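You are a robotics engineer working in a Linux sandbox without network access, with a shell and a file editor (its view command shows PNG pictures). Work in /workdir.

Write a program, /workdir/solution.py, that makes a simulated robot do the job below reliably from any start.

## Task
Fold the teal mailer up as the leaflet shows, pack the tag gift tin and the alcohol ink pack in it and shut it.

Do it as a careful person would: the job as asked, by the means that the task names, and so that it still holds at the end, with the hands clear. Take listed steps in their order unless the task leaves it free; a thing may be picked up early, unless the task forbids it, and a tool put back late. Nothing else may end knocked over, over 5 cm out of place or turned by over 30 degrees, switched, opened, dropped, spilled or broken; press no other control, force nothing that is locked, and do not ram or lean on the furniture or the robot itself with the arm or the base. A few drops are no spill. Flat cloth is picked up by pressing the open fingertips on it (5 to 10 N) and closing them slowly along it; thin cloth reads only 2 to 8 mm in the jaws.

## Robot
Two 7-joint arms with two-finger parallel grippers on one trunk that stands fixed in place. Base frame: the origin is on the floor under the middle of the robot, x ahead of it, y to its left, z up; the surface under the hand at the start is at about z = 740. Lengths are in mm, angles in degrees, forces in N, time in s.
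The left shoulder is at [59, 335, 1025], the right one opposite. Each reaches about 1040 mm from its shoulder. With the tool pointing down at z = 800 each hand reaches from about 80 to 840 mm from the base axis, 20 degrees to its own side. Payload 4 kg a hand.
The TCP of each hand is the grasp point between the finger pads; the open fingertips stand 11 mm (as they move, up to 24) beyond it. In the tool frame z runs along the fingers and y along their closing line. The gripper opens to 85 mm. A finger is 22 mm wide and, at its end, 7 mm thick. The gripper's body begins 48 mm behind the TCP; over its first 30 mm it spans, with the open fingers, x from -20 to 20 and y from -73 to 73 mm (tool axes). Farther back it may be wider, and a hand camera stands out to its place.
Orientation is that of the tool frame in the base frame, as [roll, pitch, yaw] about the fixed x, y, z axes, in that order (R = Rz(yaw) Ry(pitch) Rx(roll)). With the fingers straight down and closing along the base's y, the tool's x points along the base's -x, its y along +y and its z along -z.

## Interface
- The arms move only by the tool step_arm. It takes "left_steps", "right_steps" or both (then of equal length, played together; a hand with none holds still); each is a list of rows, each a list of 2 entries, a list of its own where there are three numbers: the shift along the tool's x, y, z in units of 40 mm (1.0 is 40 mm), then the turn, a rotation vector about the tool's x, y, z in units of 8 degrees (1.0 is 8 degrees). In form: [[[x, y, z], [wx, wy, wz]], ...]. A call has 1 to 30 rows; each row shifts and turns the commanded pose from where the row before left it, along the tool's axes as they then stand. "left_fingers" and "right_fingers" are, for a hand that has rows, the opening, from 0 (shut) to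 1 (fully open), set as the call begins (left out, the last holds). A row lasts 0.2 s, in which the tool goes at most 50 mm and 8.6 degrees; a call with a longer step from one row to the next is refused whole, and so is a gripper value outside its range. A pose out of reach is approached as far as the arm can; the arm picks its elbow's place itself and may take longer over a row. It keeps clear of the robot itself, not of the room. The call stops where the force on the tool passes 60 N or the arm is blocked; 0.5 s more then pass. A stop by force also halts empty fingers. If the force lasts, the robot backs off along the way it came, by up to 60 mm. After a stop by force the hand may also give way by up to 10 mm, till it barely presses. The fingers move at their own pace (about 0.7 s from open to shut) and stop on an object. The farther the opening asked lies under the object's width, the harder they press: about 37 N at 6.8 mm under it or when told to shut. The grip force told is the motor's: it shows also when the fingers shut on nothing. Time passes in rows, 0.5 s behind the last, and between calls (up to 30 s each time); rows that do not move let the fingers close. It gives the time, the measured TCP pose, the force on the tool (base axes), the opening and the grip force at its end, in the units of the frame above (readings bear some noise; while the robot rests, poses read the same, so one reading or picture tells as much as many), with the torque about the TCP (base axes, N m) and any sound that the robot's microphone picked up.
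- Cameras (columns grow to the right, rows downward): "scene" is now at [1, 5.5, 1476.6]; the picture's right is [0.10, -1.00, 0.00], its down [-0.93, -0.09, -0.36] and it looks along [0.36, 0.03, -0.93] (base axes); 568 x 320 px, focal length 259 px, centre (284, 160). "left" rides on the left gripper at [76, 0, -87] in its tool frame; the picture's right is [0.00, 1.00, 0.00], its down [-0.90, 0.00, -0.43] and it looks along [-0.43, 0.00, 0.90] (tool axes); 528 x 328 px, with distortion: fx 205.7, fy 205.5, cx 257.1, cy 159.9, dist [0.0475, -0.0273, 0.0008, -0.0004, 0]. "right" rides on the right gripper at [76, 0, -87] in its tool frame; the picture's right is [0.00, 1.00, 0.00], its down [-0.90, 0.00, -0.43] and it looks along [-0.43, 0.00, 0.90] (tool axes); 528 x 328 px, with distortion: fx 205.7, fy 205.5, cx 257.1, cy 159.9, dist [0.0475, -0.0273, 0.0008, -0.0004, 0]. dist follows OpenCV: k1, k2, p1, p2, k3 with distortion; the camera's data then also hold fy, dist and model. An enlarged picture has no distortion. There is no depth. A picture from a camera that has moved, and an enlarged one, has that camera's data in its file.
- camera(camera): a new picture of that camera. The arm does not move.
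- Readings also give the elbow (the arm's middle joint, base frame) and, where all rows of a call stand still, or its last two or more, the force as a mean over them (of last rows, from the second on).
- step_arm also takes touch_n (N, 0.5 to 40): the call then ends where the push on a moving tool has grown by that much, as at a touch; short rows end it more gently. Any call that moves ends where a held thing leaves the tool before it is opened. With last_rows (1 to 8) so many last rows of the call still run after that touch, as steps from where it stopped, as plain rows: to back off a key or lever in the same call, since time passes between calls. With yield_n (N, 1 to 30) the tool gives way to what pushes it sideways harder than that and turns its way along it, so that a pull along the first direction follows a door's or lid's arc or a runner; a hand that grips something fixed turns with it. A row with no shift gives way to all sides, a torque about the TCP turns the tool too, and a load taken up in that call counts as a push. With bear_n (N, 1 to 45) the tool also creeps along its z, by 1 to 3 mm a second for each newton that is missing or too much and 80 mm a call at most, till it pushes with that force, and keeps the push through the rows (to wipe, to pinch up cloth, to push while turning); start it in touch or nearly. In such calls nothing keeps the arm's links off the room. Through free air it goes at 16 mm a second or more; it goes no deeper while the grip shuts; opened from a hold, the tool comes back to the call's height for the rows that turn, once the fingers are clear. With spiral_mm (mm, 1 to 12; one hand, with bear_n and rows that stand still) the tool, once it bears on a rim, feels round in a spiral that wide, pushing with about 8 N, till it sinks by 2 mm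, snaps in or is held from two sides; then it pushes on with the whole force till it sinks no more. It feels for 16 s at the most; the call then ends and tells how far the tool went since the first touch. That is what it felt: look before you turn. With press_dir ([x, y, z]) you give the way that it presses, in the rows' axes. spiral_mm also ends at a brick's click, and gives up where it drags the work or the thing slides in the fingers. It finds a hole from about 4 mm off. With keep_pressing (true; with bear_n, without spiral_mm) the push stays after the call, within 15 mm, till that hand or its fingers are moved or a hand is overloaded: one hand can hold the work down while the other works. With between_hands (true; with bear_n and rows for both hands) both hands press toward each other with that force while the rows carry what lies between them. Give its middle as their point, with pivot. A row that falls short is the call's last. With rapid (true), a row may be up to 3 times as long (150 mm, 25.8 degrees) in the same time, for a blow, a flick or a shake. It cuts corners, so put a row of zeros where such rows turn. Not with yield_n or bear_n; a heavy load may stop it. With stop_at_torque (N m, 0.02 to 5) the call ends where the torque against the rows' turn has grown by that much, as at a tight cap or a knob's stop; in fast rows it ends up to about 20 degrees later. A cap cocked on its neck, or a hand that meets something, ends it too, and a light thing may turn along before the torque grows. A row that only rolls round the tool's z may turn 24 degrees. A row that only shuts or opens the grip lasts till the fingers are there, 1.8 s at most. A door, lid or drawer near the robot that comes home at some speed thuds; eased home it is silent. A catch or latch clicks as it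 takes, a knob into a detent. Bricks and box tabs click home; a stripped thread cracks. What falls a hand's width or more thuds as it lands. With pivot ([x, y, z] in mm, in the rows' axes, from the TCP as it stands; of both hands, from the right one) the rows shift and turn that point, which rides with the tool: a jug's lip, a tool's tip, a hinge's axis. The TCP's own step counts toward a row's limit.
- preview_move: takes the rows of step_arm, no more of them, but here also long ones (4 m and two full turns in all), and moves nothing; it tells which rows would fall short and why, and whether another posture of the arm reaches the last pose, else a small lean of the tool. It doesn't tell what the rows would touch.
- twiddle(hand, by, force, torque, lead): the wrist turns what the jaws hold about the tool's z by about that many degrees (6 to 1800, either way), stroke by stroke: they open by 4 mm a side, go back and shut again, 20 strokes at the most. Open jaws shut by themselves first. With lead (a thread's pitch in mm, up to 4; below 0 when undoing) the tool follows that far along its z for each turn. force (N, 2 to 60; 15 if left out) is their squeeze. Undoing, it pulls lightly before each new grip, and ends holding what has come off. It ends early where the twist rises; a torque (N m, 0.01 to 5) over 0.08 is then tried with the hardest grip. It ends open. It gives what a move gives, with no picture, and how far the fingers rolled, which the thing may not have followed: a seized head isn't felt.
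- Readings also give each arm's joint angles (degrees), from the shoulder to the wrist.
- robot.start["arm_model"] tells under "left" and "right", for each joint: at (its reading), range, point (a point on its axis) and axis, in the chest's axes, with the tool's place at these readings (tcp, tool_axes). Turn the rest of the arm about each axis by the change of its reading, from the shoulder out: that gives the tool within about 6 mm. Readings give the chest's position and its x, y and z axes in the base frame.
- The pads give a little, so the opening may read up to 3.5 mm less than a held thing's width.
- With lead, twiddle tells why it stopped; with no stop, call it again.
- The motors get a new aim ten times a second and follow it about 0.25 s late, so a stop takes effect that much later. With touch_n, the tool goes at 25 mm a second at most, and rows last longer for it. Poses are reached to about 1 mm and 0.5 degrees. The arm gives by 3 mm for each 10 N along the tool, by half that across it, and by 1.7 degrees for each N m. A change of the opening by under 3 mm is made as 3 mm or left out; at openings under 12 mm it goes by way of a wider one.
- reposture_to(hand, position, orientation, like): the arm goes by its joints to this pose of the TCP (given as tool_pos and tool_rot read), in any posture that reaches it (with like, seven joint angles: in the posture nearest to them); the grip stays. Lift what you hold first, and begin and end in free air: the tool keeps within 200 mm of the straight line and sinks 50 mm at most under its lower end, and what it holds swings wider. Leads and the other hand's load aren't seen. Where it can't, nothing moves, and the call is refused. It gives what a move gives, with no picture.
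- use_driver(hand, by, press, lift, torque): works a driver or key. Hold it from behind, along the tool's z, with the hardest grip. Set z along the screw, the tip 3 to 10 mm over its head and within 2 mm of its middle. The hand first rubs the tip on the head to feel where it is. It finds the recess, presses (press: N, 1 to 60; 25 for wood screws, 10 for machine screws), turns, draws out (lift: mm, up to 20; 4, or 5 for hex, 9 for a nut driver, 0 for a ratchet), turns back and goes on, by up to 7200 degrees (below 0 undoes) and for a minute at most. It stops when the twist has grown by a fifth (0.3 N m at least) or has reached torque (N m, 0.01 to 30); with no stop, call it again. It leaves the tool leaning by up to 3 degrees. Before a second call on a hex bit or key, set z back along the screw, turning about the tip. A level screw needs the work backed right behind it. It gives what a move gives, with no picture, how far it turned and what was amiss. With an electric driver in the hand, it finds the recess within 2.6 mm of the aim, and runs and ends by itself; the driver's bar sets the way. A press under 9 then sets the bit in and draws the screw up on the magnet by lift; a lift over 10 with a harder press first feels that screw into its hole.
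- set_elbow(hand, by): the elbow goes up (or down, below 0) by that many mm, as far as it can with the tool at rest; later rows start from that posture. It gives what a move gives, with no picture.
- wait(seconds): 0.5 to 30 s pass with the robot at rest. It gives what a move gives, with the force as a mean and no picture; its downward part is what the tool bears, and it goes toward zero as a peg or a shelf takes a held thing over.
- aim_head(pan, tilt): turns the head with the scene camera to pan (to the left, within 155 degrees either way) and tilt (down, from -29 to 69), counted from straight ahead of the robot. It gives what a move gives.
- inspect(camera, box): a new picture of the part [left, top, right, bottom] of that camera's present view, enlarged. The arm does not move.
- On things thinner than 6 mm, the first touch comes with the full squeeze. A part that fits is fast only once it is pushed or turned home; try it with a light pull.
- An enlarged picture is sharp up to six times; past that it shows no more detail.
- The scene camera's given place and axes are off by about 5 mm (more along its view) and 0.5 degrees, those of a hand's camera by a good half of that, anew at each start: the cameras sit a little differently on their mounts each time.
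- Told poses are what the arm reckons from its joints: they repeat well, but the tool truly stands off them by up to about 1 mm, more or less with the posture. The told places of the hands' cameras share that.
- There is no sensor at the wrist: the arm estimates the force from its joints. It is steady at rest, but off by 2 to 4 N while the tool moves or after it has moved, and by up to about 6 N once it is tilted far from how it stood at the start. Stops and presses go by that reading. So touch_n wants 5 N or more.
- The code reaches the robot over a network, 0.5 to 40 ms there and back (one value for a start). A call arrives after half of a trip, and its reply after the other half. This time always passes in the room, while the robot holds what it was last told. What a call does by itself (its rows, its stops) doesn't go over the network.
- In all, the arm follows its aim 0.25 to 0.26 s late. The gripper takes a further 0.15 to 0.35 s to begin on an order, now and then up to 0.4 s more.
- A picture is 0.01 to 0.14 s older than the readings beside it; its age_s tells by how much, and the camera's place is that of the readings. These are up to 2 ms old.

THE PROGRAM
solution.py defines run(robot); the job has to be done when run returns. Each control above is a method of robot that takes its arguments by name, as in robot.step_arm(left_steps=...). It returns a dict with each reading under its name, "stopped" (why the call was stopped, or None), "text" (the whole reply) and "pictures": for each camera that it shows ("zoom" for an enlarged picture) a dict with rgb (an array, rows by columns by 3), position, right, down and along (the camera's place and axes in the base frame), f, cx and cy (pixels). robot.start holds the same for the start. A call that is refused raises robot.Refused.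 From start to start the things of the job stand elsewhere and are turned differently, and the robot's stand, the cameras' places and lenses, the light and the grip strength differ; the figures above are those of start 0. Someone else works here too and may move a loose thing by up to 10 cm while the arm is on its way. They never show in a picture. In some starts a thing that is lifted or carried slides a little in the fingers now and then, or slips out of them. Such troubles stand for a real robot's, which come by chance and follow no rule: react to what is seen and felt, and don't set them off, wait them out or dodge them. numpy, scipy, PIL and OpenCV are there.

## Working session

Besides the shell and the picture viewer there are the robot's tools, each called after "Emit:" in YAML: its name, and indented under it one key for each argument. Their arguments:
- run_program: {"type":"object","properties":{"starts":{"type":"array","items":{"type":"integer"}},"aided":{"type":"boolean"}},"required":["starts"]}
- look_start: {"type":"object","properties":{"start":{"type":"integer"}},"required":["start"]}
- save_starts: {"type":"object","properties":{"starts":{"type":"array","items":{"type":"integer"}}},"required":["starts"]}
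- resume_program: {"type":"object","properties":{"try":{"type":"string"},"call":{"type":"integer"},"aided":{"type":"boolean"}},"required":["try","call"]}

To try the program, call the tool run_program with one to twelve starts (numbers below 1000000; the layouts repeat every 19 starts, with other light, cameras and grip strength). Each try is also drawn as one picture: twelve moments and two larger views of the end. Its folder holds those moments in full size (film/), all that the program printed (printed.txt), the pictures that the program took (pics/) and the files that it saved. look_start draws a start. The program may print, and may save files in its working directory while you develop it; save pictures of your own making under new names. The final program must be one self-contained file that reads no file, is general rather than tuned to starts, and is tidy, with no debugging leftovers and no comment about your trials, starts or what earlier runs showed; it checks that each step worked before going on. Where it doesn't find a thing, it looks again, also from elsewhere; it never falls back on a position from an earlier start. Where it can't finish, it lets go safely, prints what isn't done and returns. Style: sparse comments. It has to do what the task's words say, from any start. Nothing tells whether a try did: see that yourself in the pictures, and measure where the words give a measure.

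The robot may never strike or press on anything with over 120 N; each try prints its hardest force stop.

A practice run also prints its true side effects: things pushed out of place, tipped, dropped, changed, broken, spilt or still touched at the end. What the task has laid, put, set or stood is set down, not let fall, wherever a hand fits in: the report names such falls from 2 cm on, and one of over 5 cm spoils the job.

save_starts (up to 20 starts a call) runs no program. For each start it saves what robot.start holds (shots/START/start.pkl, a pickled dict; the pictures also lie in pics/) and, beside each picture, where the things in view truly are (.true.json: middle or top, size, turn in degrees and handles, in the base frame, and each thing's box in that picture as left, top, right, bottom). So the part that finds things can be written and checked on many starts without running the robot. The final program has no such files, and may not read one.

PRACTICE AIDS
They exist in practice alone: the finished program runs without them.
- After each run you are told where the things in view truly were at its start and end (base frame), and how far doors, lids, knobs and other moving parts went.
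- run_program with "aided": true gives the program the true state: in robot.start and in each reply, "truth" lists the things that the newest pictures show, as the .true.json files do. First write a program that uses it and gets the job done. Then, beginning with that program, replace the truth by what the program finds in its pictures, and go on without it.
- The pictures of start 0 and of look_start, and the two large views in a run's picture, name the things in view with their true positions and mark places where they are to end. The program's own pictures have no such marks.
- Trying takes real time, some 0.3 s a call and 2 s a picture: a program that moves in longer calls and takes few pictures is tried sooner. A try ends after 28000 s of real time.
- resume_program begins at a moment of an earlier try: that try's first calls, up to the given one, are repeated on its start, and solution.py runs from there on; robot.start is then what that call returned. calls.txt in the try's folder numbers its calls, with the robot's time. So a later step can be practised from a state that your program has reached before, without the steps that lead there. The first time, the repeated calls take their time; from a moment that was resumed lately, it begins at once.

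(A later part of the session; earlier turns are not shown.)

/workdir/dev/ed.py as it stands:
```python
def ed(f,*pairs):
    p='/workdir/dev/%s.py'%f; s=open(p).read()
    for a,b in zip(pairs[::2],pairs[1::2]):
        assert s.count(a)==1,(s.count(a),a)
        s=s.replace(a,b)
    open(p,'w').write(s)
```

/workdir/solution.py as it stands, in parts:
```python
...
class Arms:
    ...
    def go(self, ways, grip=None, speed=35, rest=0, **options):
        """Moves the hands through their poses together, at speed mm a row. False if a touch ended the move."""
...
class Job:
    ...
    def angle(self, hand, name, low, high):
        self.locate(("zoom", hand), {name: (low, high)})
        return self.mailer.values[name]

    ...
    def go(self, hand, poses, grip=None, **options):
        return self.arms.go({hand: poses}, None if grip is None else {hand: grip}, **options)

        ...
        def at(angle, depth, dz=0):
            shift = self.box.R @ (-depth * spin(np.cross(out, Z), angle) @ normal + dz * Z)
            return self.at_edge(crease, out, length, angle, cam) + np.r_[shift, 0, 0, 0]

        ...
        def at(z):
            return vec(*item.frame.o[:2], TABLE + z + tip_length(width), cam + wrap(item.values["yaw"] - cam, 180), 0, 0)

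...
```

```bash
cd /workdir; cat dev/see.py; cat dev/dbg.py; cat dev/lg
```

```text
CARD = 2.7
HALF = CARD / 2
CELL = 4
GRID = np.mgrid[100:1000:CELL, -720:721:CELL, TABLE:TABLE + 1][..., 0].transpose(1, 2, 0)


def rectangle(u0, u1, v0, v1):
    return [(u0, v0), (u1, v0), (u1, v1), (u0, v1)]


def paint(size, polygons):
    mask = np.zeros(size, "u1")
    for polygon in polygons:
        cv2.fillPoly(mask, [np.round(polygon * 8).astype("i4")], 1, shift=3)
    return mask


def cells(points):
    """Columns and rows of places in the table's grid."""
    return (points - GRID[0, 0])[..., 1::-1] / CELL


def mailer_panels():
    """name: (parent, a point of the crease, the direction away from it, outline), all on the flat blank."""
    corner = [(57 + 20 * cos(a), 277 + 20 * sin(a)) for a in (0, 30, 60, 90)]
    notch = [(10 * cos(a), -125 + 10 * sin(a)) for a in (180, 135, 90, 45, 0)]
    panels = {
        "base": (None, (0, 0), Y, rectangle(-93.3, 93.3, -56.5, 56.5)),
        "front": ("base", (0, -56.5), -Y, [(89.8, -125), (89.8, -56.5), (-89.8, -56.5), (-89.8, -125), *notch]),
        "back": ("base", (0, 56.5), Y, rectangle(-89.8, 89.8, 56.5, 125.4)),
        "lid": ("back", (0, 125.4), Y, rectangle(-82, 82, 125.4, 235.2)),
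        "tuck": ("lid", (0, 235.2), Y, [(-77, 235.2), (77, 235.2), *corner, *[(-u, v) for u, v in corner[::-1]]]),
    }
    ear = np.array([(89.8, 59), (141, 59), (141, 108), (117, 121), (89.8, 122.5)])
    for hand, s in SIDE.items():
        for name, parent, u, outline in (
                ("front ear", "front", 89.8, ear * (1, -1)),
                ("back ear", "back", 89.8, ear),
                ("wing", "lid", 82, [(82, 127), (100, 131), (120, 146), (141, 172), (141, 206.5), (82, 228)]),
                ("wall", "base", 93.3, rectangle(93.3, 162.4, -57.5, 57.5)),
                ("top", hand + " wall", 162.4, rectangle(162.4, 169.1, -55, 55)),
                ("inner", hand + " top", 169.1, [(169.1, -53.5), (234.5, -51), (234.5, 51), (169.1, 53.5)])):
            panels[f"{hand} {name}"] = (parent, (s * u, 0), s * X, np.multiply(outline, (s, 1)))
    return panels


class View:
    """A picture with its camera. The mount's error (mm, degrees, in camera axes) is shared by that camera's views."""

    def __init__(self, picture, mount):
        self.picture, self.mount = picture, mount
        self.size = picture["rgb"].shape[:2]
        r, g, b = np.moveaxis(picture["rgb"].astype("f4") + 4, -1, 0)
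        yellow, red = np.log((r + g) / (2 * b)), np.log(r / g)
        warm = (yellow > 0.35) & (red > 0) & (r > 50)
        wood_yellow, wood_red = (np.median(c[warm]) if warm.any() else 0.5 for c in (yellow, red))
        yellow = cv2.GaussianBlur(yellow / wood_yellow - 1, (0, 0), 0.6)
        red = cv2.GaussianBlur(red - wood_red, (0, 0), 0.6)
        self.wood = (yellow > -0.35) & (abs(red) < 0.17) & (r > 35)
        self.teal = (red < -0.42) & (g > 18)
        self.pink = (red > 0.2) & (r > 50)
        self.strange = np.minimum(np.hypot(yellow, 2 * red), 0.8)
        self.green, self.brightness = g - r, np.log(r)

    def camera(self):
        axes = np.array([self.picture[k] for k in ("right", "down", "along")])
        return self.picture["position"] + self.mount[:3] @ axes, spin(self.mount[3:], 1) @ axes

    def project(self, points):
        position, axes = self.camera()
        p = (points - position) @ axes.T
        x, y = np.moveaxis(np.clip(p[..., :2] / np.maximum(p[..., 2:], 1), -9, 9), -1, 0)
        k1, k2, p1, p2, k3 = self.picture.get("dist", np.zeros(5))
        r = np.minimum(x * x + y * y, 2.6)
        g = 1 + r * (k1 + r * (k2 + r * k3))
        x, y = x * g + 2 * p1 * x * y + p2 * (r + 2 * x * x), y * g + p1 * (r + 2 * y * y) + 2 * p2 * x * y
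        f, fy = self.picture["f"], self.picture.get("fy", self.picture["f"])
        return np.stack([self.picture["cx"] + f * x, self.picture["cy"] + fy * y], -1) - 0.5

    def plan(self, layer, z=0):
        """The layer as it falls on the table's grid."""
        return self.sample(layer, self.project(GRID + Z * z))

    @staticmethod
    def sample(layer, pixels):
        where = pixels.astype("f4").reshape(len(pixels), -1, 2)
        return cv2.remap(layer.astype("f4"), where, None, cv2.INTER_LINEAR).reshape(pixels.shape[:-1])


class Shape:
    """Flat plates whose outline is fitted to pictures. Its values are x, y, yaw and any angles."""

    def __init__(self, outlines, half, values):
        self.values, self.half = values, half
        self.rims = []
        for outline in outlines:
            corners = np.array(outline, float)
            corners = corners[::1 if cv2.contourArea(corners.astype("f4"), True) > 0 else -1]
            sides = zip(corners, np.roll(corners, -1, 0))
            rim = np.vstack([np.linspace(a, b, int(np.hypot(*(b - a)) / 5) + 1, endpoint=False) for a, b in sides])
            self.rims.append(np.c_[rim, np.zeros(len(rim))])

    @property
    def frame(self):
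        return Frame(*(self.values[k] for k in ("x", "y", "yaw")))

    def outlines(self, view):
        """The rims of the faces that the camera looks at, in the base frame."""
        eye = view.camera()[0]
        return [rim @ R.T + t + R[:, 2] * self.half * np.sign((eye - t) @ R[:, 2]) for rim, (R, t) in zip(self.rims, self.plates())]

    def silhouette(self, view):
        return paint(view.size, [view.project(o) for o in self.outlines(view)])

    def marks(self, view):
        """The middles of all the rims' pieces, in pixels."""
        return view.project(np.vstack([(o + np.roll(o, -1, 0)) / 2 for o in self.outlines(view)]))

    def edges(self, view, reach):
        """Which marks found the thing's edge within reach pixels, their outward normals, the edge's place, and how many were in sight."""
        rims = [view.project(o) for o in self.outlines(view)]
        steps = np.vstack([(np.roll(p, -1, 0) - p) * np.sign(cv2.contourArea(p.astype("f4"), True)) for p in rims])
        normals = steps[:, ::-1] * (1, -1) / (np.hypot(*steps.T)[:, None] + 1e-6)
        marks, mask = self.marks(view), paint(view.size, rims)
        rim = (view.sample(1 - mask, marks + 2.5 * normals) > 0.99) & (view.sample(mask, marks - 2.5 * normals) > 0.99)
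        offsets = np.arange(-reach - 3, reach + 4)
        probes = marks[:, None] + offsets[:, None] * normals[:, None]
        inside, contrast = (view.sample(layer, probes) for layer in self.layers(view))
        inside, wood = inside > 0.5, view.sample(view.wood, probes) > 0.5
        drop = inside[:, 1:-5] & inside[:, 3:-3] & ~inside[:, 4:-2] & wood[:, 6:]
        at = np.argmin(np.where(drop, abs(offsets[3:-3] + 0.5), 99), 1)
        window = at[:, None] + np.arange(1, 6)
        fall = np.maximum(np.take_along_axis(-np.diff(contrast), window, 1), 1e-6) ** 2
        place = (fall * (offsets[window] + 0.5)).sum(1) / fall.sum(1)
        found = rim & drop.any(1)
        in_sight = rim & (inside | wood)[:, [reach, reach + 6]].all(1)
        return found, normals[found], (marks + place[:, None] * normals)[found], in_sight.sum()

    def fit(self, views, doubt, mounts=(), reaches=(12, 8, 5, 3, 3)):
        """Adjusts the values named in doubt (their spreads) and the given mounts. Returns the share of the outline that fits."""
        slots = [(self.values, k, self.values[k], s) for k, s in doubt.items()]
        slots += [(m, i, 0, 4 if i < 3 else 0.4) for m in mounts for i in range(6)]
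        prior, spread = np.array([s[2:] for s in slots], float).T
        for reach in reaches:
            edges = [self.edges(v, reach) for v in views]

            def misfit():
                return np.concatenate([((self.marks(v)[e[0]] - e[2]) * e[1]).sum(1) for v, e in zip(views, edges)])

            miss, columns = misfit(), []
            for holder, key, *_ in slots:
                holder[key] += 0.01
                columns.append((misfit() - miss) / 0.01)
                holder[key] -= 0.01
            J, step = np.array(columns).T, np.zeros(len(slots))
            strayed = np.array([holder[key] for holder, key, *_ in slots]) - prior
            for scale in (reach, reach / 2, reach / 4, reach / 5):
                w = 0.5 / (1 + ((miss + J @ step) / scale) ** 2) ** 2
                step = -np.linalg.solve(J.T @ (J * w[:, None]) + np.diag(spread ** -2), J.T @ (w * miss) + strayed / spread ** 2)
            for (holder, key, *_), change in zip(slots, step):
                holder[key] += change
        return (abs(miss + J @ step) < 1.5).sum() / (sum(e[3] for e in edges) + 10)

    def evidence(self, view):
        return self.layers(view)[0].astype("f4") - view.wood

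    def scan(self, views, name, trials):
        """Sets one value to the trial at which the silhouette covers the thing best, in doubt to the nearest."""
        evidence, scores, expected = [self.evidence(v) for v in views], [], self.values[name]
        for self.values[name] in trials:
            scores.append(sum((e * self.silhouette(v)).sum() for v, e in zip(views, evidence)))
        self.values[name] = float(trials[np.argmax(scores - abs(trials - expected) * np.ptp(scores) / 600)])

    def search(self, view, yaws, reach):
        """Finds the thing within reach of where it was, by its silhouette cast on the table. Returns the match."""
        m = int(self.radius / CELL)
        n = m + int(reach / CELL)
        centre, eye, best = self.frame.o, view.camera()[0], (-np.inf,)
        evidence = view.sample(self.evidence(view), view.project(np.mgrid[-n:n + 1, -n:n + 1, :1][..., 0].T * CELL + centre))
        for self.values["yaw"] in yaws:
            casts = [eye + (o - eye) * (eye[2] - TABLE) / (eye[2] - o[:, 2:]) for o in self.outlines(view)]
            template = paint((2 * m + 1, 2 * m + 1), [(c - centre)[:, :2] / CELL + m for c in casts])
            _, score, _, place = cv2.minMaxLoc(cv2.matchTemplate(evidence, template.astype("f4"), cv2.TM_CCORR))
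            best = max(best, (score, self.values["yaw"], *(centre[:2] + (np.array(place) + m - n) * CELL)))
        self.values.update(zip(("yaw", "x", "y"), map(float, best[1:])))
        return best[0]


class Mailer(Shape):
    radius = 330

    def __init__(self):
        self.panels = mailer_panels()
        super().__init__([p[3] for p in self.panels.values()], HALF, dict.fromkeys(self.panels, 0.0) | dict(x=450.0, y=0.0, yaw=-90.0))

    def plates(self):
        frame = self.frame
        plates = {None: (frame.R, frame.world(HALF * Z))}
        for name, (parent, point, out, _) in self.panels.items():
            (R, t), turn, p = plates[parent], spin((out[1], -out[0], 0), self.values[name]), vec(*point, 0)
            plates[name] = R @ turn, t + R @ (p - turn @ p)
        return list(plates.values())[1:]

    def layers(self, view):
        return view.teal, view.green


class Item(Shape):
    radius = 130

    def __init__(self, name, size, pink):
        self.name, self.size, self.pink = name, size, pink
        self.grip_height = 0.36 * size[2]
        sizes = [np.roll(size, -k) / 2 for k in range(3) for _ in range(2)]
        super().__init__([rectangle(-a, a, -b, b) for a, b, _ in sizes], 0, dict(x=450.0, y=0.0, yaw=0.0, z=0.0))

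    def plates(self):
        frame = self.frame
        axes = [np.roll(frame.R, -k, 1) for k in range(3)]
        middle = frame.world(Z * (self.values["z"] + self.size[2] / 2))
        return [(R, middle + s * R[:, 2] * self.size[k - 1] / 2) for k, R in enumerate(axes) for s in (1, -1)]

    def layers(self, view):
        return ~view.wood, view.strange

    def spot(self, view, table, mailer):
        """Looks for a patch of this thing's size and colour that lies on its own on the table."""
        height = self.size[2] / 2
        bare = view.wood | (cv2.dilate(mailer.silhouette(view), np.ones((5, 5))) > 0)
        patches = cv2.morphologyEx((view.plan(bare, height) < 0.5).astype("u1"), cv2.MORPH_OPEN, np.ones((3, 3)))
        count, labels, stats, _ = cv2.connectedComponentsWithStats(patches)
        pink, options = view.plan(view.pink, height), []
        for k in range(1, count):
            share, patch = stats[k, cv2.CC_STAT_AREA] * CELL ** 2 / (self.size[0] * self.size[1]), labels == k
            if 0.6 < share < 2.4 and table[patch].mean() > 0.7 and self.pink[0] <= pink[patch].mean() <= self.pink[1]:
                options.append((abs(np.log(share / 1.3)), *GRID[patch].mean(0)[:2]))
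        if not options:
            return False
        self.values.update(zip("xy", min(options)[1:]), z=0.0)
        self.search(view, np.arange(0, 180, 6), 20)
        return self.fit([view], dict(x=10, y=10, yaw=8), reaches=(5, 3, 3)) > 0.45


import builtins, pickle, sys, json
np.set_printoptions(precision=1, suppress=True, linewidth=200)
_log=open('log.txt','w'); NCALL=[0]; EL={}; SEEN={}
def log(*a): builtins.print(*a,file=_log,flush=True)
def trace(r):
    NCALL[0]+=1
    if REC and 'q1' not in REC[-1]:
        REC[-1].update(q1={h:r[h+'_joint angles'] for h in HANDS},el={h:r[h+'_elbow'] for h in HANDS},t1=r['clock'],stopped=r['stopped'])
        with open('rec.pkl','ab') as f: pickle.dump(REC[-1],f)
    for h in HANDS:
        if abs(r[h+'_elbow'][1])>470 and abs(r[h+'_elbow'][1]-EL.get(h,0))>15: log('  ELBOW t=%.1f'%r['clock'],h,np.array(r[h+'_elbow'])); EL[h]=r[h+'_elbow'][1]
    for l in r['text'].split('\n'):
        if not any(l.startswith(k) for k in ('clock','left_','right_','left joints','right joints','chest','head','truth','stops so far')) and 'as far as the arm can: row 1' not in l: log('  TEXT t=%.1f'%r['clock'],l[:200])
def truth(r): return {t['name']:t for t in r.get('truth',[])} if not isinstance(r.get('truth'),dict) else {t['name']:t for t in r['truth']['things']}
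def short(n): return ''.join(w[0] for w in n.split()[2:]).upper() if n not in('teal mailer lid',) else 'LID'
def tframe(t): m=t['teal mailer']; return Frame(m['centre'][0],m['centre'][1],m['yaw'])
def joints(a,h): log('   J',h,np.array(a.last[h+'_joint angles']).round().astype(int),'el',np.array(a.last[h+'_elbow']).round().astype(int))
def show(a,F,tag,hs=HANDS):
    log(tag,'t=%.1f'%a.last['clock'],*['| %s e%s F%s w%.1f j%.0f,%.0f'%(h[0],(a.measured(h)-a.aim[h])[:3]@F.R,a.force(h)@F.R,a.opening(h),*a.last[h+'_joint angles'][5:]) for h in hs])
def angles(a,F,tag,cams=('right',),hs=()):
    t={}
    if 'truth' not in a.last: return show(a,F,tag,hs)
    for c in cams: t.update(truth(a.robot.camera(camera=c)))
    s=' '.join(('%s=%.0f' if abs(x['now'])>5 else '%s=%.1f')%(short(n),x['now']) for n,x in sorted(t.items()) if 'now' in x and abs(x['now']-SEEN.get(n,0))>1.5)
    SEEN.update({n:x['now'] for n,x in t.items() if 'now' in x and abs(x['now']-SEEN.get(n,0))>1.5})
    if 'teal mailer' in t:
        m=t['teal mailer']; s+=' M%s y%d t%d'%(F.local(m['centre']),m['yaw'],m['tilt'])
    log(' >>',tag,'t=%.1f'%a.last['clock'],s,*['| %s e%s F%s'%(h[0],(a.measured(h)-a.aim[h])[:3]@F.R,a.force(h)@F.R) for h in hs]); return {short(n):x['now'] for n,x in t.items() if 'now' in x}
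from scipy.spatial import cKDTree
def _box(x0,x1,y0,y1,z0,z1,s=4):
    g=[np.linspace(a,b,max(2,int(abs(b-a)/s)+1)) for a,b in((x0,x1),(y0,y1),(z0,z1))]
    P=np.stack(np.meshgrid(*g,indexing='ij'),-1); m=np.zeros(P.shape[:3],bool)
    m[[0,-1]]=1;m[:,[0,-1]]=1;m[:,:,[0,-1]]=1; return P[m]
def cyl(r,z0,z1):
    a,z=np.meshgrid(np.linspace(0,6.28,50),np.arange(z0,z1,5)); return np.stack([r*np.cos(a),r*np.sin(a),z],-1).reshape(-1,3)
def _hand(w=0):
    f=w/85; tip=24.2-13.2*f**2.5; o=w/2; P=[]
    for s in (1,-1):
        P+=[_box(-11,11,s*o,s*(o+7),tip-6,tip),_box(-11,11,s*o,s*(o+12),tip-37,tip-6)]
        for z in np.arange(-85,tip-29,4):
            y=np.interp(z,[-85,-65,-50,-25,-15,-5],[42,62,55,38,25,12])*(1-f)+f*np.interp(z,[-85,-65,-48,-35,-20],[42,66,74,70,55])
            x=13 if z>-30 else 19.5
            P.append(_box(-x,x,s*(0 if z<-48 else o*(z+48)/(tip+19)),s*y,z,z+.1))
    P+=[cyl(38,-140,-85),cyl(46,-300,-140),_box(65,98,-14,14,-115,-83),_box(37,70,-10,10,-120,-105),_box(37,78,-50,50,-170,-138)]
    return np.vstack(P)
_HC={}
REC=[]
def watch(a,paths,grip):
    REC.append(dict(t=a.last['clock'],paths={h:np.array([a.aim[h],*p]) for h,p in paths.items()},q0={h:a.last[h+'_joint angles'] for h in paths}))
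    n=max(map(len,paths.values())); best=(1e9,0)
    for i in sorted({*range(0,n,2),n-1}):
        P=[]
        for h in HANDS:
            w=int(round(grip.get(h,a.opening(h))/17))*17
            if w not in _HC: _HC[w]=_hand(w)[::3]
            q=paths[h][i] if h in paths else a.aim[h]; P.append(_HC[w]@tool_axes(*q[3:]).T+q[:3])
        if np.linalg.norm(P[0].mean(0)-P[1].mean(0))<330: best=min(best,(cKDTree(P[0]).query(P[1],distance_upper_bound=25)[0].min(),i))
    if best[0]<1.5: log('  NEAR t=%.1f hands %.0f mm at row %d/%d'%(a.last['clock'],*best,n))
def keep(tag,r):
    pickle.dump(dict(pics=r['pictures'],truth=truth(r),**{k:r[k] for k in r if k.endswith(('_pos','_rot','_width'))}),open('d_%s.pkl'%tag,'wb'))

TR={}; NV=[0]
NAMES={'front':'front wall','back':'back wall','lid':'lid','tuck':'tuck flap'}
for _h in HANDS: NAMES.update({_h+' '+a:_h+' '+b for a,b in (('front ear','front ear'),('back ear','back ear'),('wing','lid wing'),('wall','outer wall'),('top','wall top'),('inner','inner wall'))})
def note(r): TR.update(truth(r))
def compare(j,views,share,known):
    v=j.mailer.values; s=''; NV[0]+=1
    pickle.dump(dict(pics=[{**w.picture,'rgb':cv2.imencode('.png',w.picture['rgb'])[1]} for w in views],mounts=[w.mount.copy() for w in views],known=known,values=dict(v),truth=dict(TR)),open('v_%02d.pkl'%NV[0],'wb'))
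    if 'teal mailer' in TR:
        m=TR['teal mailer']; s+=' err %.0f %.0f %.1f'%(v['x']-m['centre'][0],v['y']-m['centre'][1],wrap(v['yaw']-m['yaw']))
    for n in NAMES:
        t=TR.get('teal mailer '+NAMES[n],{}).get('now'); k=short('a b '+NAMES[n]) if n!='lid' else 'LID'
        if abs(v[n]-SEEN.get('v'+n,0))>4 or (t is not None and abs(t-v[n])>4 and abs(t-v[n]-SEEN.get('e'+n,0))>2):
            s+=' %s=%.0f'%(k,v[n])+('' if t is None else '/%.0f'%t); SEEN['v'+n]=v[n]; SEEN['e'+n]=0 if t is None else t-v[n]
    log('  V%d t=%.0f q%.2f (%.0f %.0f %.1f)'%(NV[0],j.arms.last['clock'],share,v['x'],v['y'],v['yaw'])+s); TR.clear()
def compare_item(it):
    t=TR.get(it.name); log('  item',it.name,it.frame.o[:2],'%.0f'%it.values['yaw'],'' if t is None else 'err %s %.0f'%(it.frame.o[:2]-t['centre'][:2],wrap(it.values['yaw']-t['yaw'],180))); TR.clear()
def begin(j,name):
    log('==',name,'t=%.1f'%j.arms.last['clock'])
    if j.box is None: return
    F=lambda f:[*map(float,f.o[:2]),float(f.yaw)]
    pickle.dump(dict(t=j.arms.last['clock'],aim=j.arms.aim,mounts=j.mounts,values=j.mailer.values,box=F(j.box),over=j.overview.picture,table=j.table,first=F(j.first_place),work=F(j.work_place),turning=j.turning_place),open('s_%s.pkl'%name.replace(' ','_'),'wb'))
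def pick_steps(j,steps):
    names=[n for n,_ in steps]; f=lambda k:[i for i,n in enumerate(names) if k in n][0]
    if STATE:
        import base64,zlib
        d=pickle.loads(zlib.decompress(base64.b64decode(STATE))); j.arms.aim=d['aim']; j.mounts=d['mounts']; j.mailer.values=d['values']; j.box=Frame(*d['box'])
        j.overview=View({**d['over'],'rgb':np.zeros((320,568,3),'u1')},j.mounts['scene']); j.table=d['table']; j.first_place=Frame(*d['first']); j.work_place=Frame(*d['work']); j.turning_place=d['turning']
    return steps[f(FIRST):f(LAST)+1]
#!/bin/bash
# lg [run] [grep pattern]
n=$1; [ -z "$n" -o "$n" = "-" ] && n=$(ls /workdir/runs | sort -V | tail -1 | cut -d_ -f1)
for d in /workdir/runs/$n*; do echo "#### $(basename $d)"; grep -E "${2:-.}" $d/log.txt | cut -c1-230 | sed 's/  */ /g; s/\[ /[/g; s/ \]/]/g'; tail -8 $d/printed.txt; done
```

```bash
cd /workdir; sed -n 420,436p dev/job.py; cat dev/exp.py; ls runs | tail -20; dev/lg 079 | head -80
```

```text
            return self.at_edge(vec(u, 56.5, HALF), Y, length, a, -90, (9, lean))

        self.go("right", [lift(20, 190), lift(6, 175), lift(6)], speed=15)
        self.go("right", [lift(a) for a in np.linspace(6, 30, 6)[1:]], speed=25)
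        if self.angle("right", "back", 0, 45) < 18:
            raise Stuck("the back wall slipped off the finger")
        self.go("right", [lift(a) for a in (*np.linspace(30, 74, 6)[1:], *np.linspace(74, 22, 6))], speed=25)
        self.mailer.values["back"] = 35.0
        self.let_go("left", 120)
        self.locate(("zoom", "left"), {"back": (15, 60)})
        self.hold("left", (-195, -10), -90, (-15, 0), (0, 0, 20))
        self.go("right", [lift(a) for a in np.linspace(22, 108, 11)[1:]], speed=25)
        self.go("right", [bend(a) for a in (*np.linspace(108, 132, 5), *np.linspace(134, 155, 11))], speed=15, rest=4)
        angles(self.arms, self.box, 'over', ['right'], ['right'])  #D
        self.robot.wait(seconds=10)
        self.go("right", [*map(bend, np.linspace(150, 108, 8)), *map(lift, (100, 90, 78)), lift(78, 190)], speed=25)
        self.go("right", self.box.pose((190, 150, 170), -90))

def exp(self):
    hand='right'; crease=vec(24,-56.5,HALF); out=-Y; length=68.5; cam=-90
    self.hold("left", (0, 15), -108, (-26, -2), (0, 6, 32))
    self.go('left',self.shifted('left',vec(0,-2,-3)),speed=3); show(self.arms,self.box,'hold')
    def at(angle, depth, dz=0, k=0):
        n=spin(np.cross(out, Z), angle) @ out
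        return self.at_edge(crease, out, length, angle, cam, (0,k*angle)) + np.r_[self.box.R @ (-depth*n + dz*Z),0,0,0]
    def slip():
        a=truth(self.robot.camera(camera='right'))['teal mailer front wall']['now']
        m=self.arms.measured(hand); p=self.box.local(m[:3]+tool_axes(*m[3:])@leading(cam,-out))-crease
        return '%4.1f/%4.1f'%(a,p@(Z*cos(a)-out*sin(a))+HALF)
    V=dict(A=(7.5,0,2,0),B=(7.5,1,2,0),C=(7.5,-.6,2,0),D=(11,0,2,0),E=(7.5,0,2,1),F=(11,0,4,1),G=(5,0,2,1))
    for rep in range(3):
      for name,(push,k,rate,soft) in V.items():
        self.go(hand,at(0,-14,50),0); self.locate(('zoom',hand))
        self.go(hand,[at(0,-8,25),at(0,-5,5)],0)
        self.go(hand, at(0, -5, -2), speed=3)
        dz = self.lag(hand)[2] - 2
        self.go(hand, [at(0, -5, dz - 3), at(0, push - 1, dz - 3)], speed=3)
        depth = push - 1 + np.clip(push - self.lag(hand) @ out, -4, 5)
        self.go(hand,at(0,depth,dz-3)); s=[slip()]
        pre=[at(0,depth,dz-1.5),at(0,depth,dz),at(.5,depth,dz,k),at(1.2,depth,dz,k)] if soft else []
        self.go(hand,pre+[at(a,depth,dz,k) for a in np.arange(rate,8.1,rate)]); s+=[slip()]
        self.go(hand,[at(a,depth,dz,k) for a in np.arange(8+rate,16.1,rate)]); s+=[slip()]
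        self.go(hand,[at(a,depth,dz,k) for a in np.arange(16+rate,20.1,rate)]); s+=[slip()]
        f=self.force(hand); self.robot.wait(seconds=1); s+=[slip()]
        log('X',name,'dz %.1f depth %4.1f'%(dz,depth),*s,f)
        self.go(hand,[at(20,-14)],speed=14)
def run(robot):
    job=Job(robot); pick_steps(job,[('the front wall',0)]); exp(job)
067_start10
067_start13
068_start13
069_start13
070_start10
071_start10
072_start10
072_start13
073_start10
074_start10
075_start0
075_start1
075_start2
075_start3
075_start5
075_start7
076_start1
077_start7
078_start3
079_start3
#### 079_start3
 V1 t=128 q0.93 (467 2 -89.7) err -1 1 0.3 BW=84/84 LBE=-17/-18 RBE=-17/-18
hold t=133.4 | l e[1.2 7.4 13.3] F[-1.1 3.9 20.7] w0.0 j18,147
hold t=134.4 | l e[1.1 9.3 16.2] F[-2.1 5.1 26.] w0.0 j18,147 | r e[0.1 0.2 0.7] F[-1.4 -0.6 0.4] w0.0 j71,153
 V2 t=138 q0.86 (467 2 -89.7) err -1 1 0.3 BW=79/79
X A dz -0.1 depth 8.4 0.0/-0.2 5.3/-0.3 12.2/-0.2 15.9/ 0.1 16.1/-0.1 [-1.4 -12.8 -1.9]
 V3 t=150 q0.87 (467 1 -89.6) err -1 0 0.4
X B dz -0.2 depth 8.2 0.9/-1.2 7.3/-1.1 13.6/-0.4 1.3/19.1 1.3/19.1 [0.9 -0.9 0.2]
 V4 t=162 q0.90 (467 1 -89.6) err -1 1 0.4
X C dz 0.0 depth 8.1 1.3/-1.8 8.0/-1.7 14.3/-1.3 17.4/-1.3 17.6/-1.5 [-1.1 -11. -1.1]
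 V5 t=174 q0.87 (467 1 -89.5) err -1 1 -0.5
X D dz -0.2 depth 12.0 2.7/-3.4 7.4/-2.7 14.8/-2.2 18.0/-1.9 18.1/-2.0 [1.1 -15. -1.3]
 V6 t=186 q0.86 (470 1 -89.1) err -0 1 -0.1
X E dz -0.1 depth 8.3 4.1/-5.1 10.8/-4.6 17.9/-4.6 20.9/-4.7 21.0/-4.9 [0.1 -11.8 -2.]
 V7 t=199 q0.86 (470 1 -89.0) err -0 1 -0.0 FW=4/6
X F dz -0.2 depth 12.2 6.2/-7.5 12.5/-6.7 19.6/-6.3 22.4/-6.0 22.4/-6.0 [-0.5 -13.5 -0.4]
 V8 t=211 q0.87 (471 1 -88.7) err -0 1 0.3
X G dz -0.1 depth 6.1 7.6/-9.1 15.5/-8.9 22.4/-8.5 25.1/-7.5 25.3/-7.7 [-0.2 -5.5 -3.7]
 V9 t=223 q0.88 (471 1 -88.6) err -0 1 0.4
X A dz -0.2 depth 8.9 9.2/-10.9 16.7/-10.5 24.0/-10.0 27.4/-9.7 27.5/-9.8 [0.4 -8.3 -1.5]
 V10 t=235 q0.89 (471 0 -88.6) err -0 0 -0.6 FW=10/11
X B dz -0.1 depth 9.4 11.0/-12.7 19.6/-12.8 26.3/-12.9 29.5/-12.8 29.5/-12.8 [-0.2 -11.6 1.3]
 V11 t=247 q0.86 (471 0 -88.5) err -0 0 -0.5
X C dz -0.3 depth 9.6 12.7/-14.8 20.6/-13.6 26.8/-11.9 29.7/-10.4 29.7/-10.4 [-1.1 -2.7 -2.5]
 V12 t=259 q0.84 (471 0 -88.5) err -0 0 -0.5
X D dz -0.4 depth 13.2 13.0/-15.1 19.6/-14.0 27.3/-12.8 30.3/-12.3 30.4/-12.4 [-0.2 -10.7 -0.3]
 V13 t=271 q0.84 (472 1 -88.0) err -1 1 -0.0
X E dz -0.1 depth 9.9 13.9/-16.3 22.1/-15.2 29.0/-14.3 32.8/-13.7 32.8/-13.7 [-2.5 -6.2 0.6]
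 V14 t=283 q0.86 (472 0 -88.0) err -1 0 -0.0
X F dz -0.2 depth 13.7 15.0/-17.3 22.4/-16.1 29.6/-14.7 33.0/-14.4 33.1/-14.5 [-0.7 -9.1 1.5]
 V15 t=295 q0.85 (473 0 -87.7) err -1 0 0.3 FW=14/16
X G dz -0.1 depth 7.8 15.7/-18.1 23.6/-17.0 30.4/-15.1 32.2/-13.1 32.2/-13.1 [0.5 -4.7 -3.6]
 V16 t=308 q0.84 (473 0 -87.7) err -0 0 0.3
X A dz -0.3 depth 10.4 15.6/-17.7 23.3/-17.1 30.7/-15.6 34.7/-15.0 34.7/-15.0 [-0.8 -6.6 -1.]
 V17 t=320 q0.85 (473 0 -87.7) err -0 0 0.3
X B dz -0.2 depth 10.7 16.4/-18.5 25.1/-18.2 32.6/-18.6 36.7/-18.4 36.7/-18.4 [0. -13.9 3.2]
 V18 t=332 q0.86 (473 0 -87.7) err -0 0 0.3
X C dz -0.1 depth 11.0 17.5/-19.6 26.5/-17.4 32.0/-14.3 33.0/-11.2 33.0/-11.2 [-0.5 -2.2 -1.3]
 V19 t=344 q0.80 (473 0 -87.6) err -0 0 0.4
X D dz 0.3 depth 14.6 17.7/-19.7 26.5/-18.1 33.9/-16.9 37.1/-16.0 37.3/-16.2 [-0.6 -7.5 0.3]
 V20 t=356 q0.85 (473 0 -87.5) err -1 0 -0.5
X E dz 0.3 depth 11.2 18.6/-20.5 27.4/-19.2 34.9/-17.6 36.7/-15.7 36.7/-15.7 [1.5 -5.5 -3.5]
 V21 t=368 q0.86 (473 0 -87.4) err -1 0 -0.4
X F dz 0.6 depth 14.7 18.4/-19.7 27.6/-18.3 34.6/-16.5 37.7/-15.8 37.8/-15.9 [0.6 -7.8 1.3]
 V22 t=380 q0.87 (474 0 -87.3) err -0 0 -0.3
X G dz 0.5 depth 8.6 18.4/-20.0 27.8/-18.8 32.5/-15.1 34.4/-13.0 34.5/-13.1 [0.4 -4.8 -1.9]
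```

```bash
cd /workdir; cat > /tmp/e.py <<'EOF'
import sys; sys.path.insert(0,'dev')
from ed import ed
ed('job', '''        for attempt in range(8):
            if self.angle(hand, name, 0, top) > enough * (1 - attempt / 14):
''','''        for attempt, reach in enumerate((top, 20, 22, top, top, 24, top, top, top, top)):
            if self.angle(hand, name, 0, top) > enough * (1 - attempt / 20):
''',
'''for a in range(2, top + 1, 2)]
            self.go(hand, [at(0, depth, dz - 3), *arc])
''','''for a in range(2, reach + 1, 2)]
            self.go(hand, [at(0, depth, dz - 3), *arc], rest=6 * (reach < top))
''',
'''self.go(hand, [at(top, -14), above], speed=14)''','''self.go(hand, [at(reach, -14), above], speed=14)''',
'''        push is how far the arm is to give, in mm."""''','''        push is how far the arm is to give, in mm. Short lifts set a flap up a little, which betters the hold on it."""''',
'''(-26, -2), (0, 4, 24))''','''(-26, -2), (0, 5, 28))''')
EOF
python3 /tmp/e.py; dev/mk; grep -c . solution.py
```

```text
1077
```

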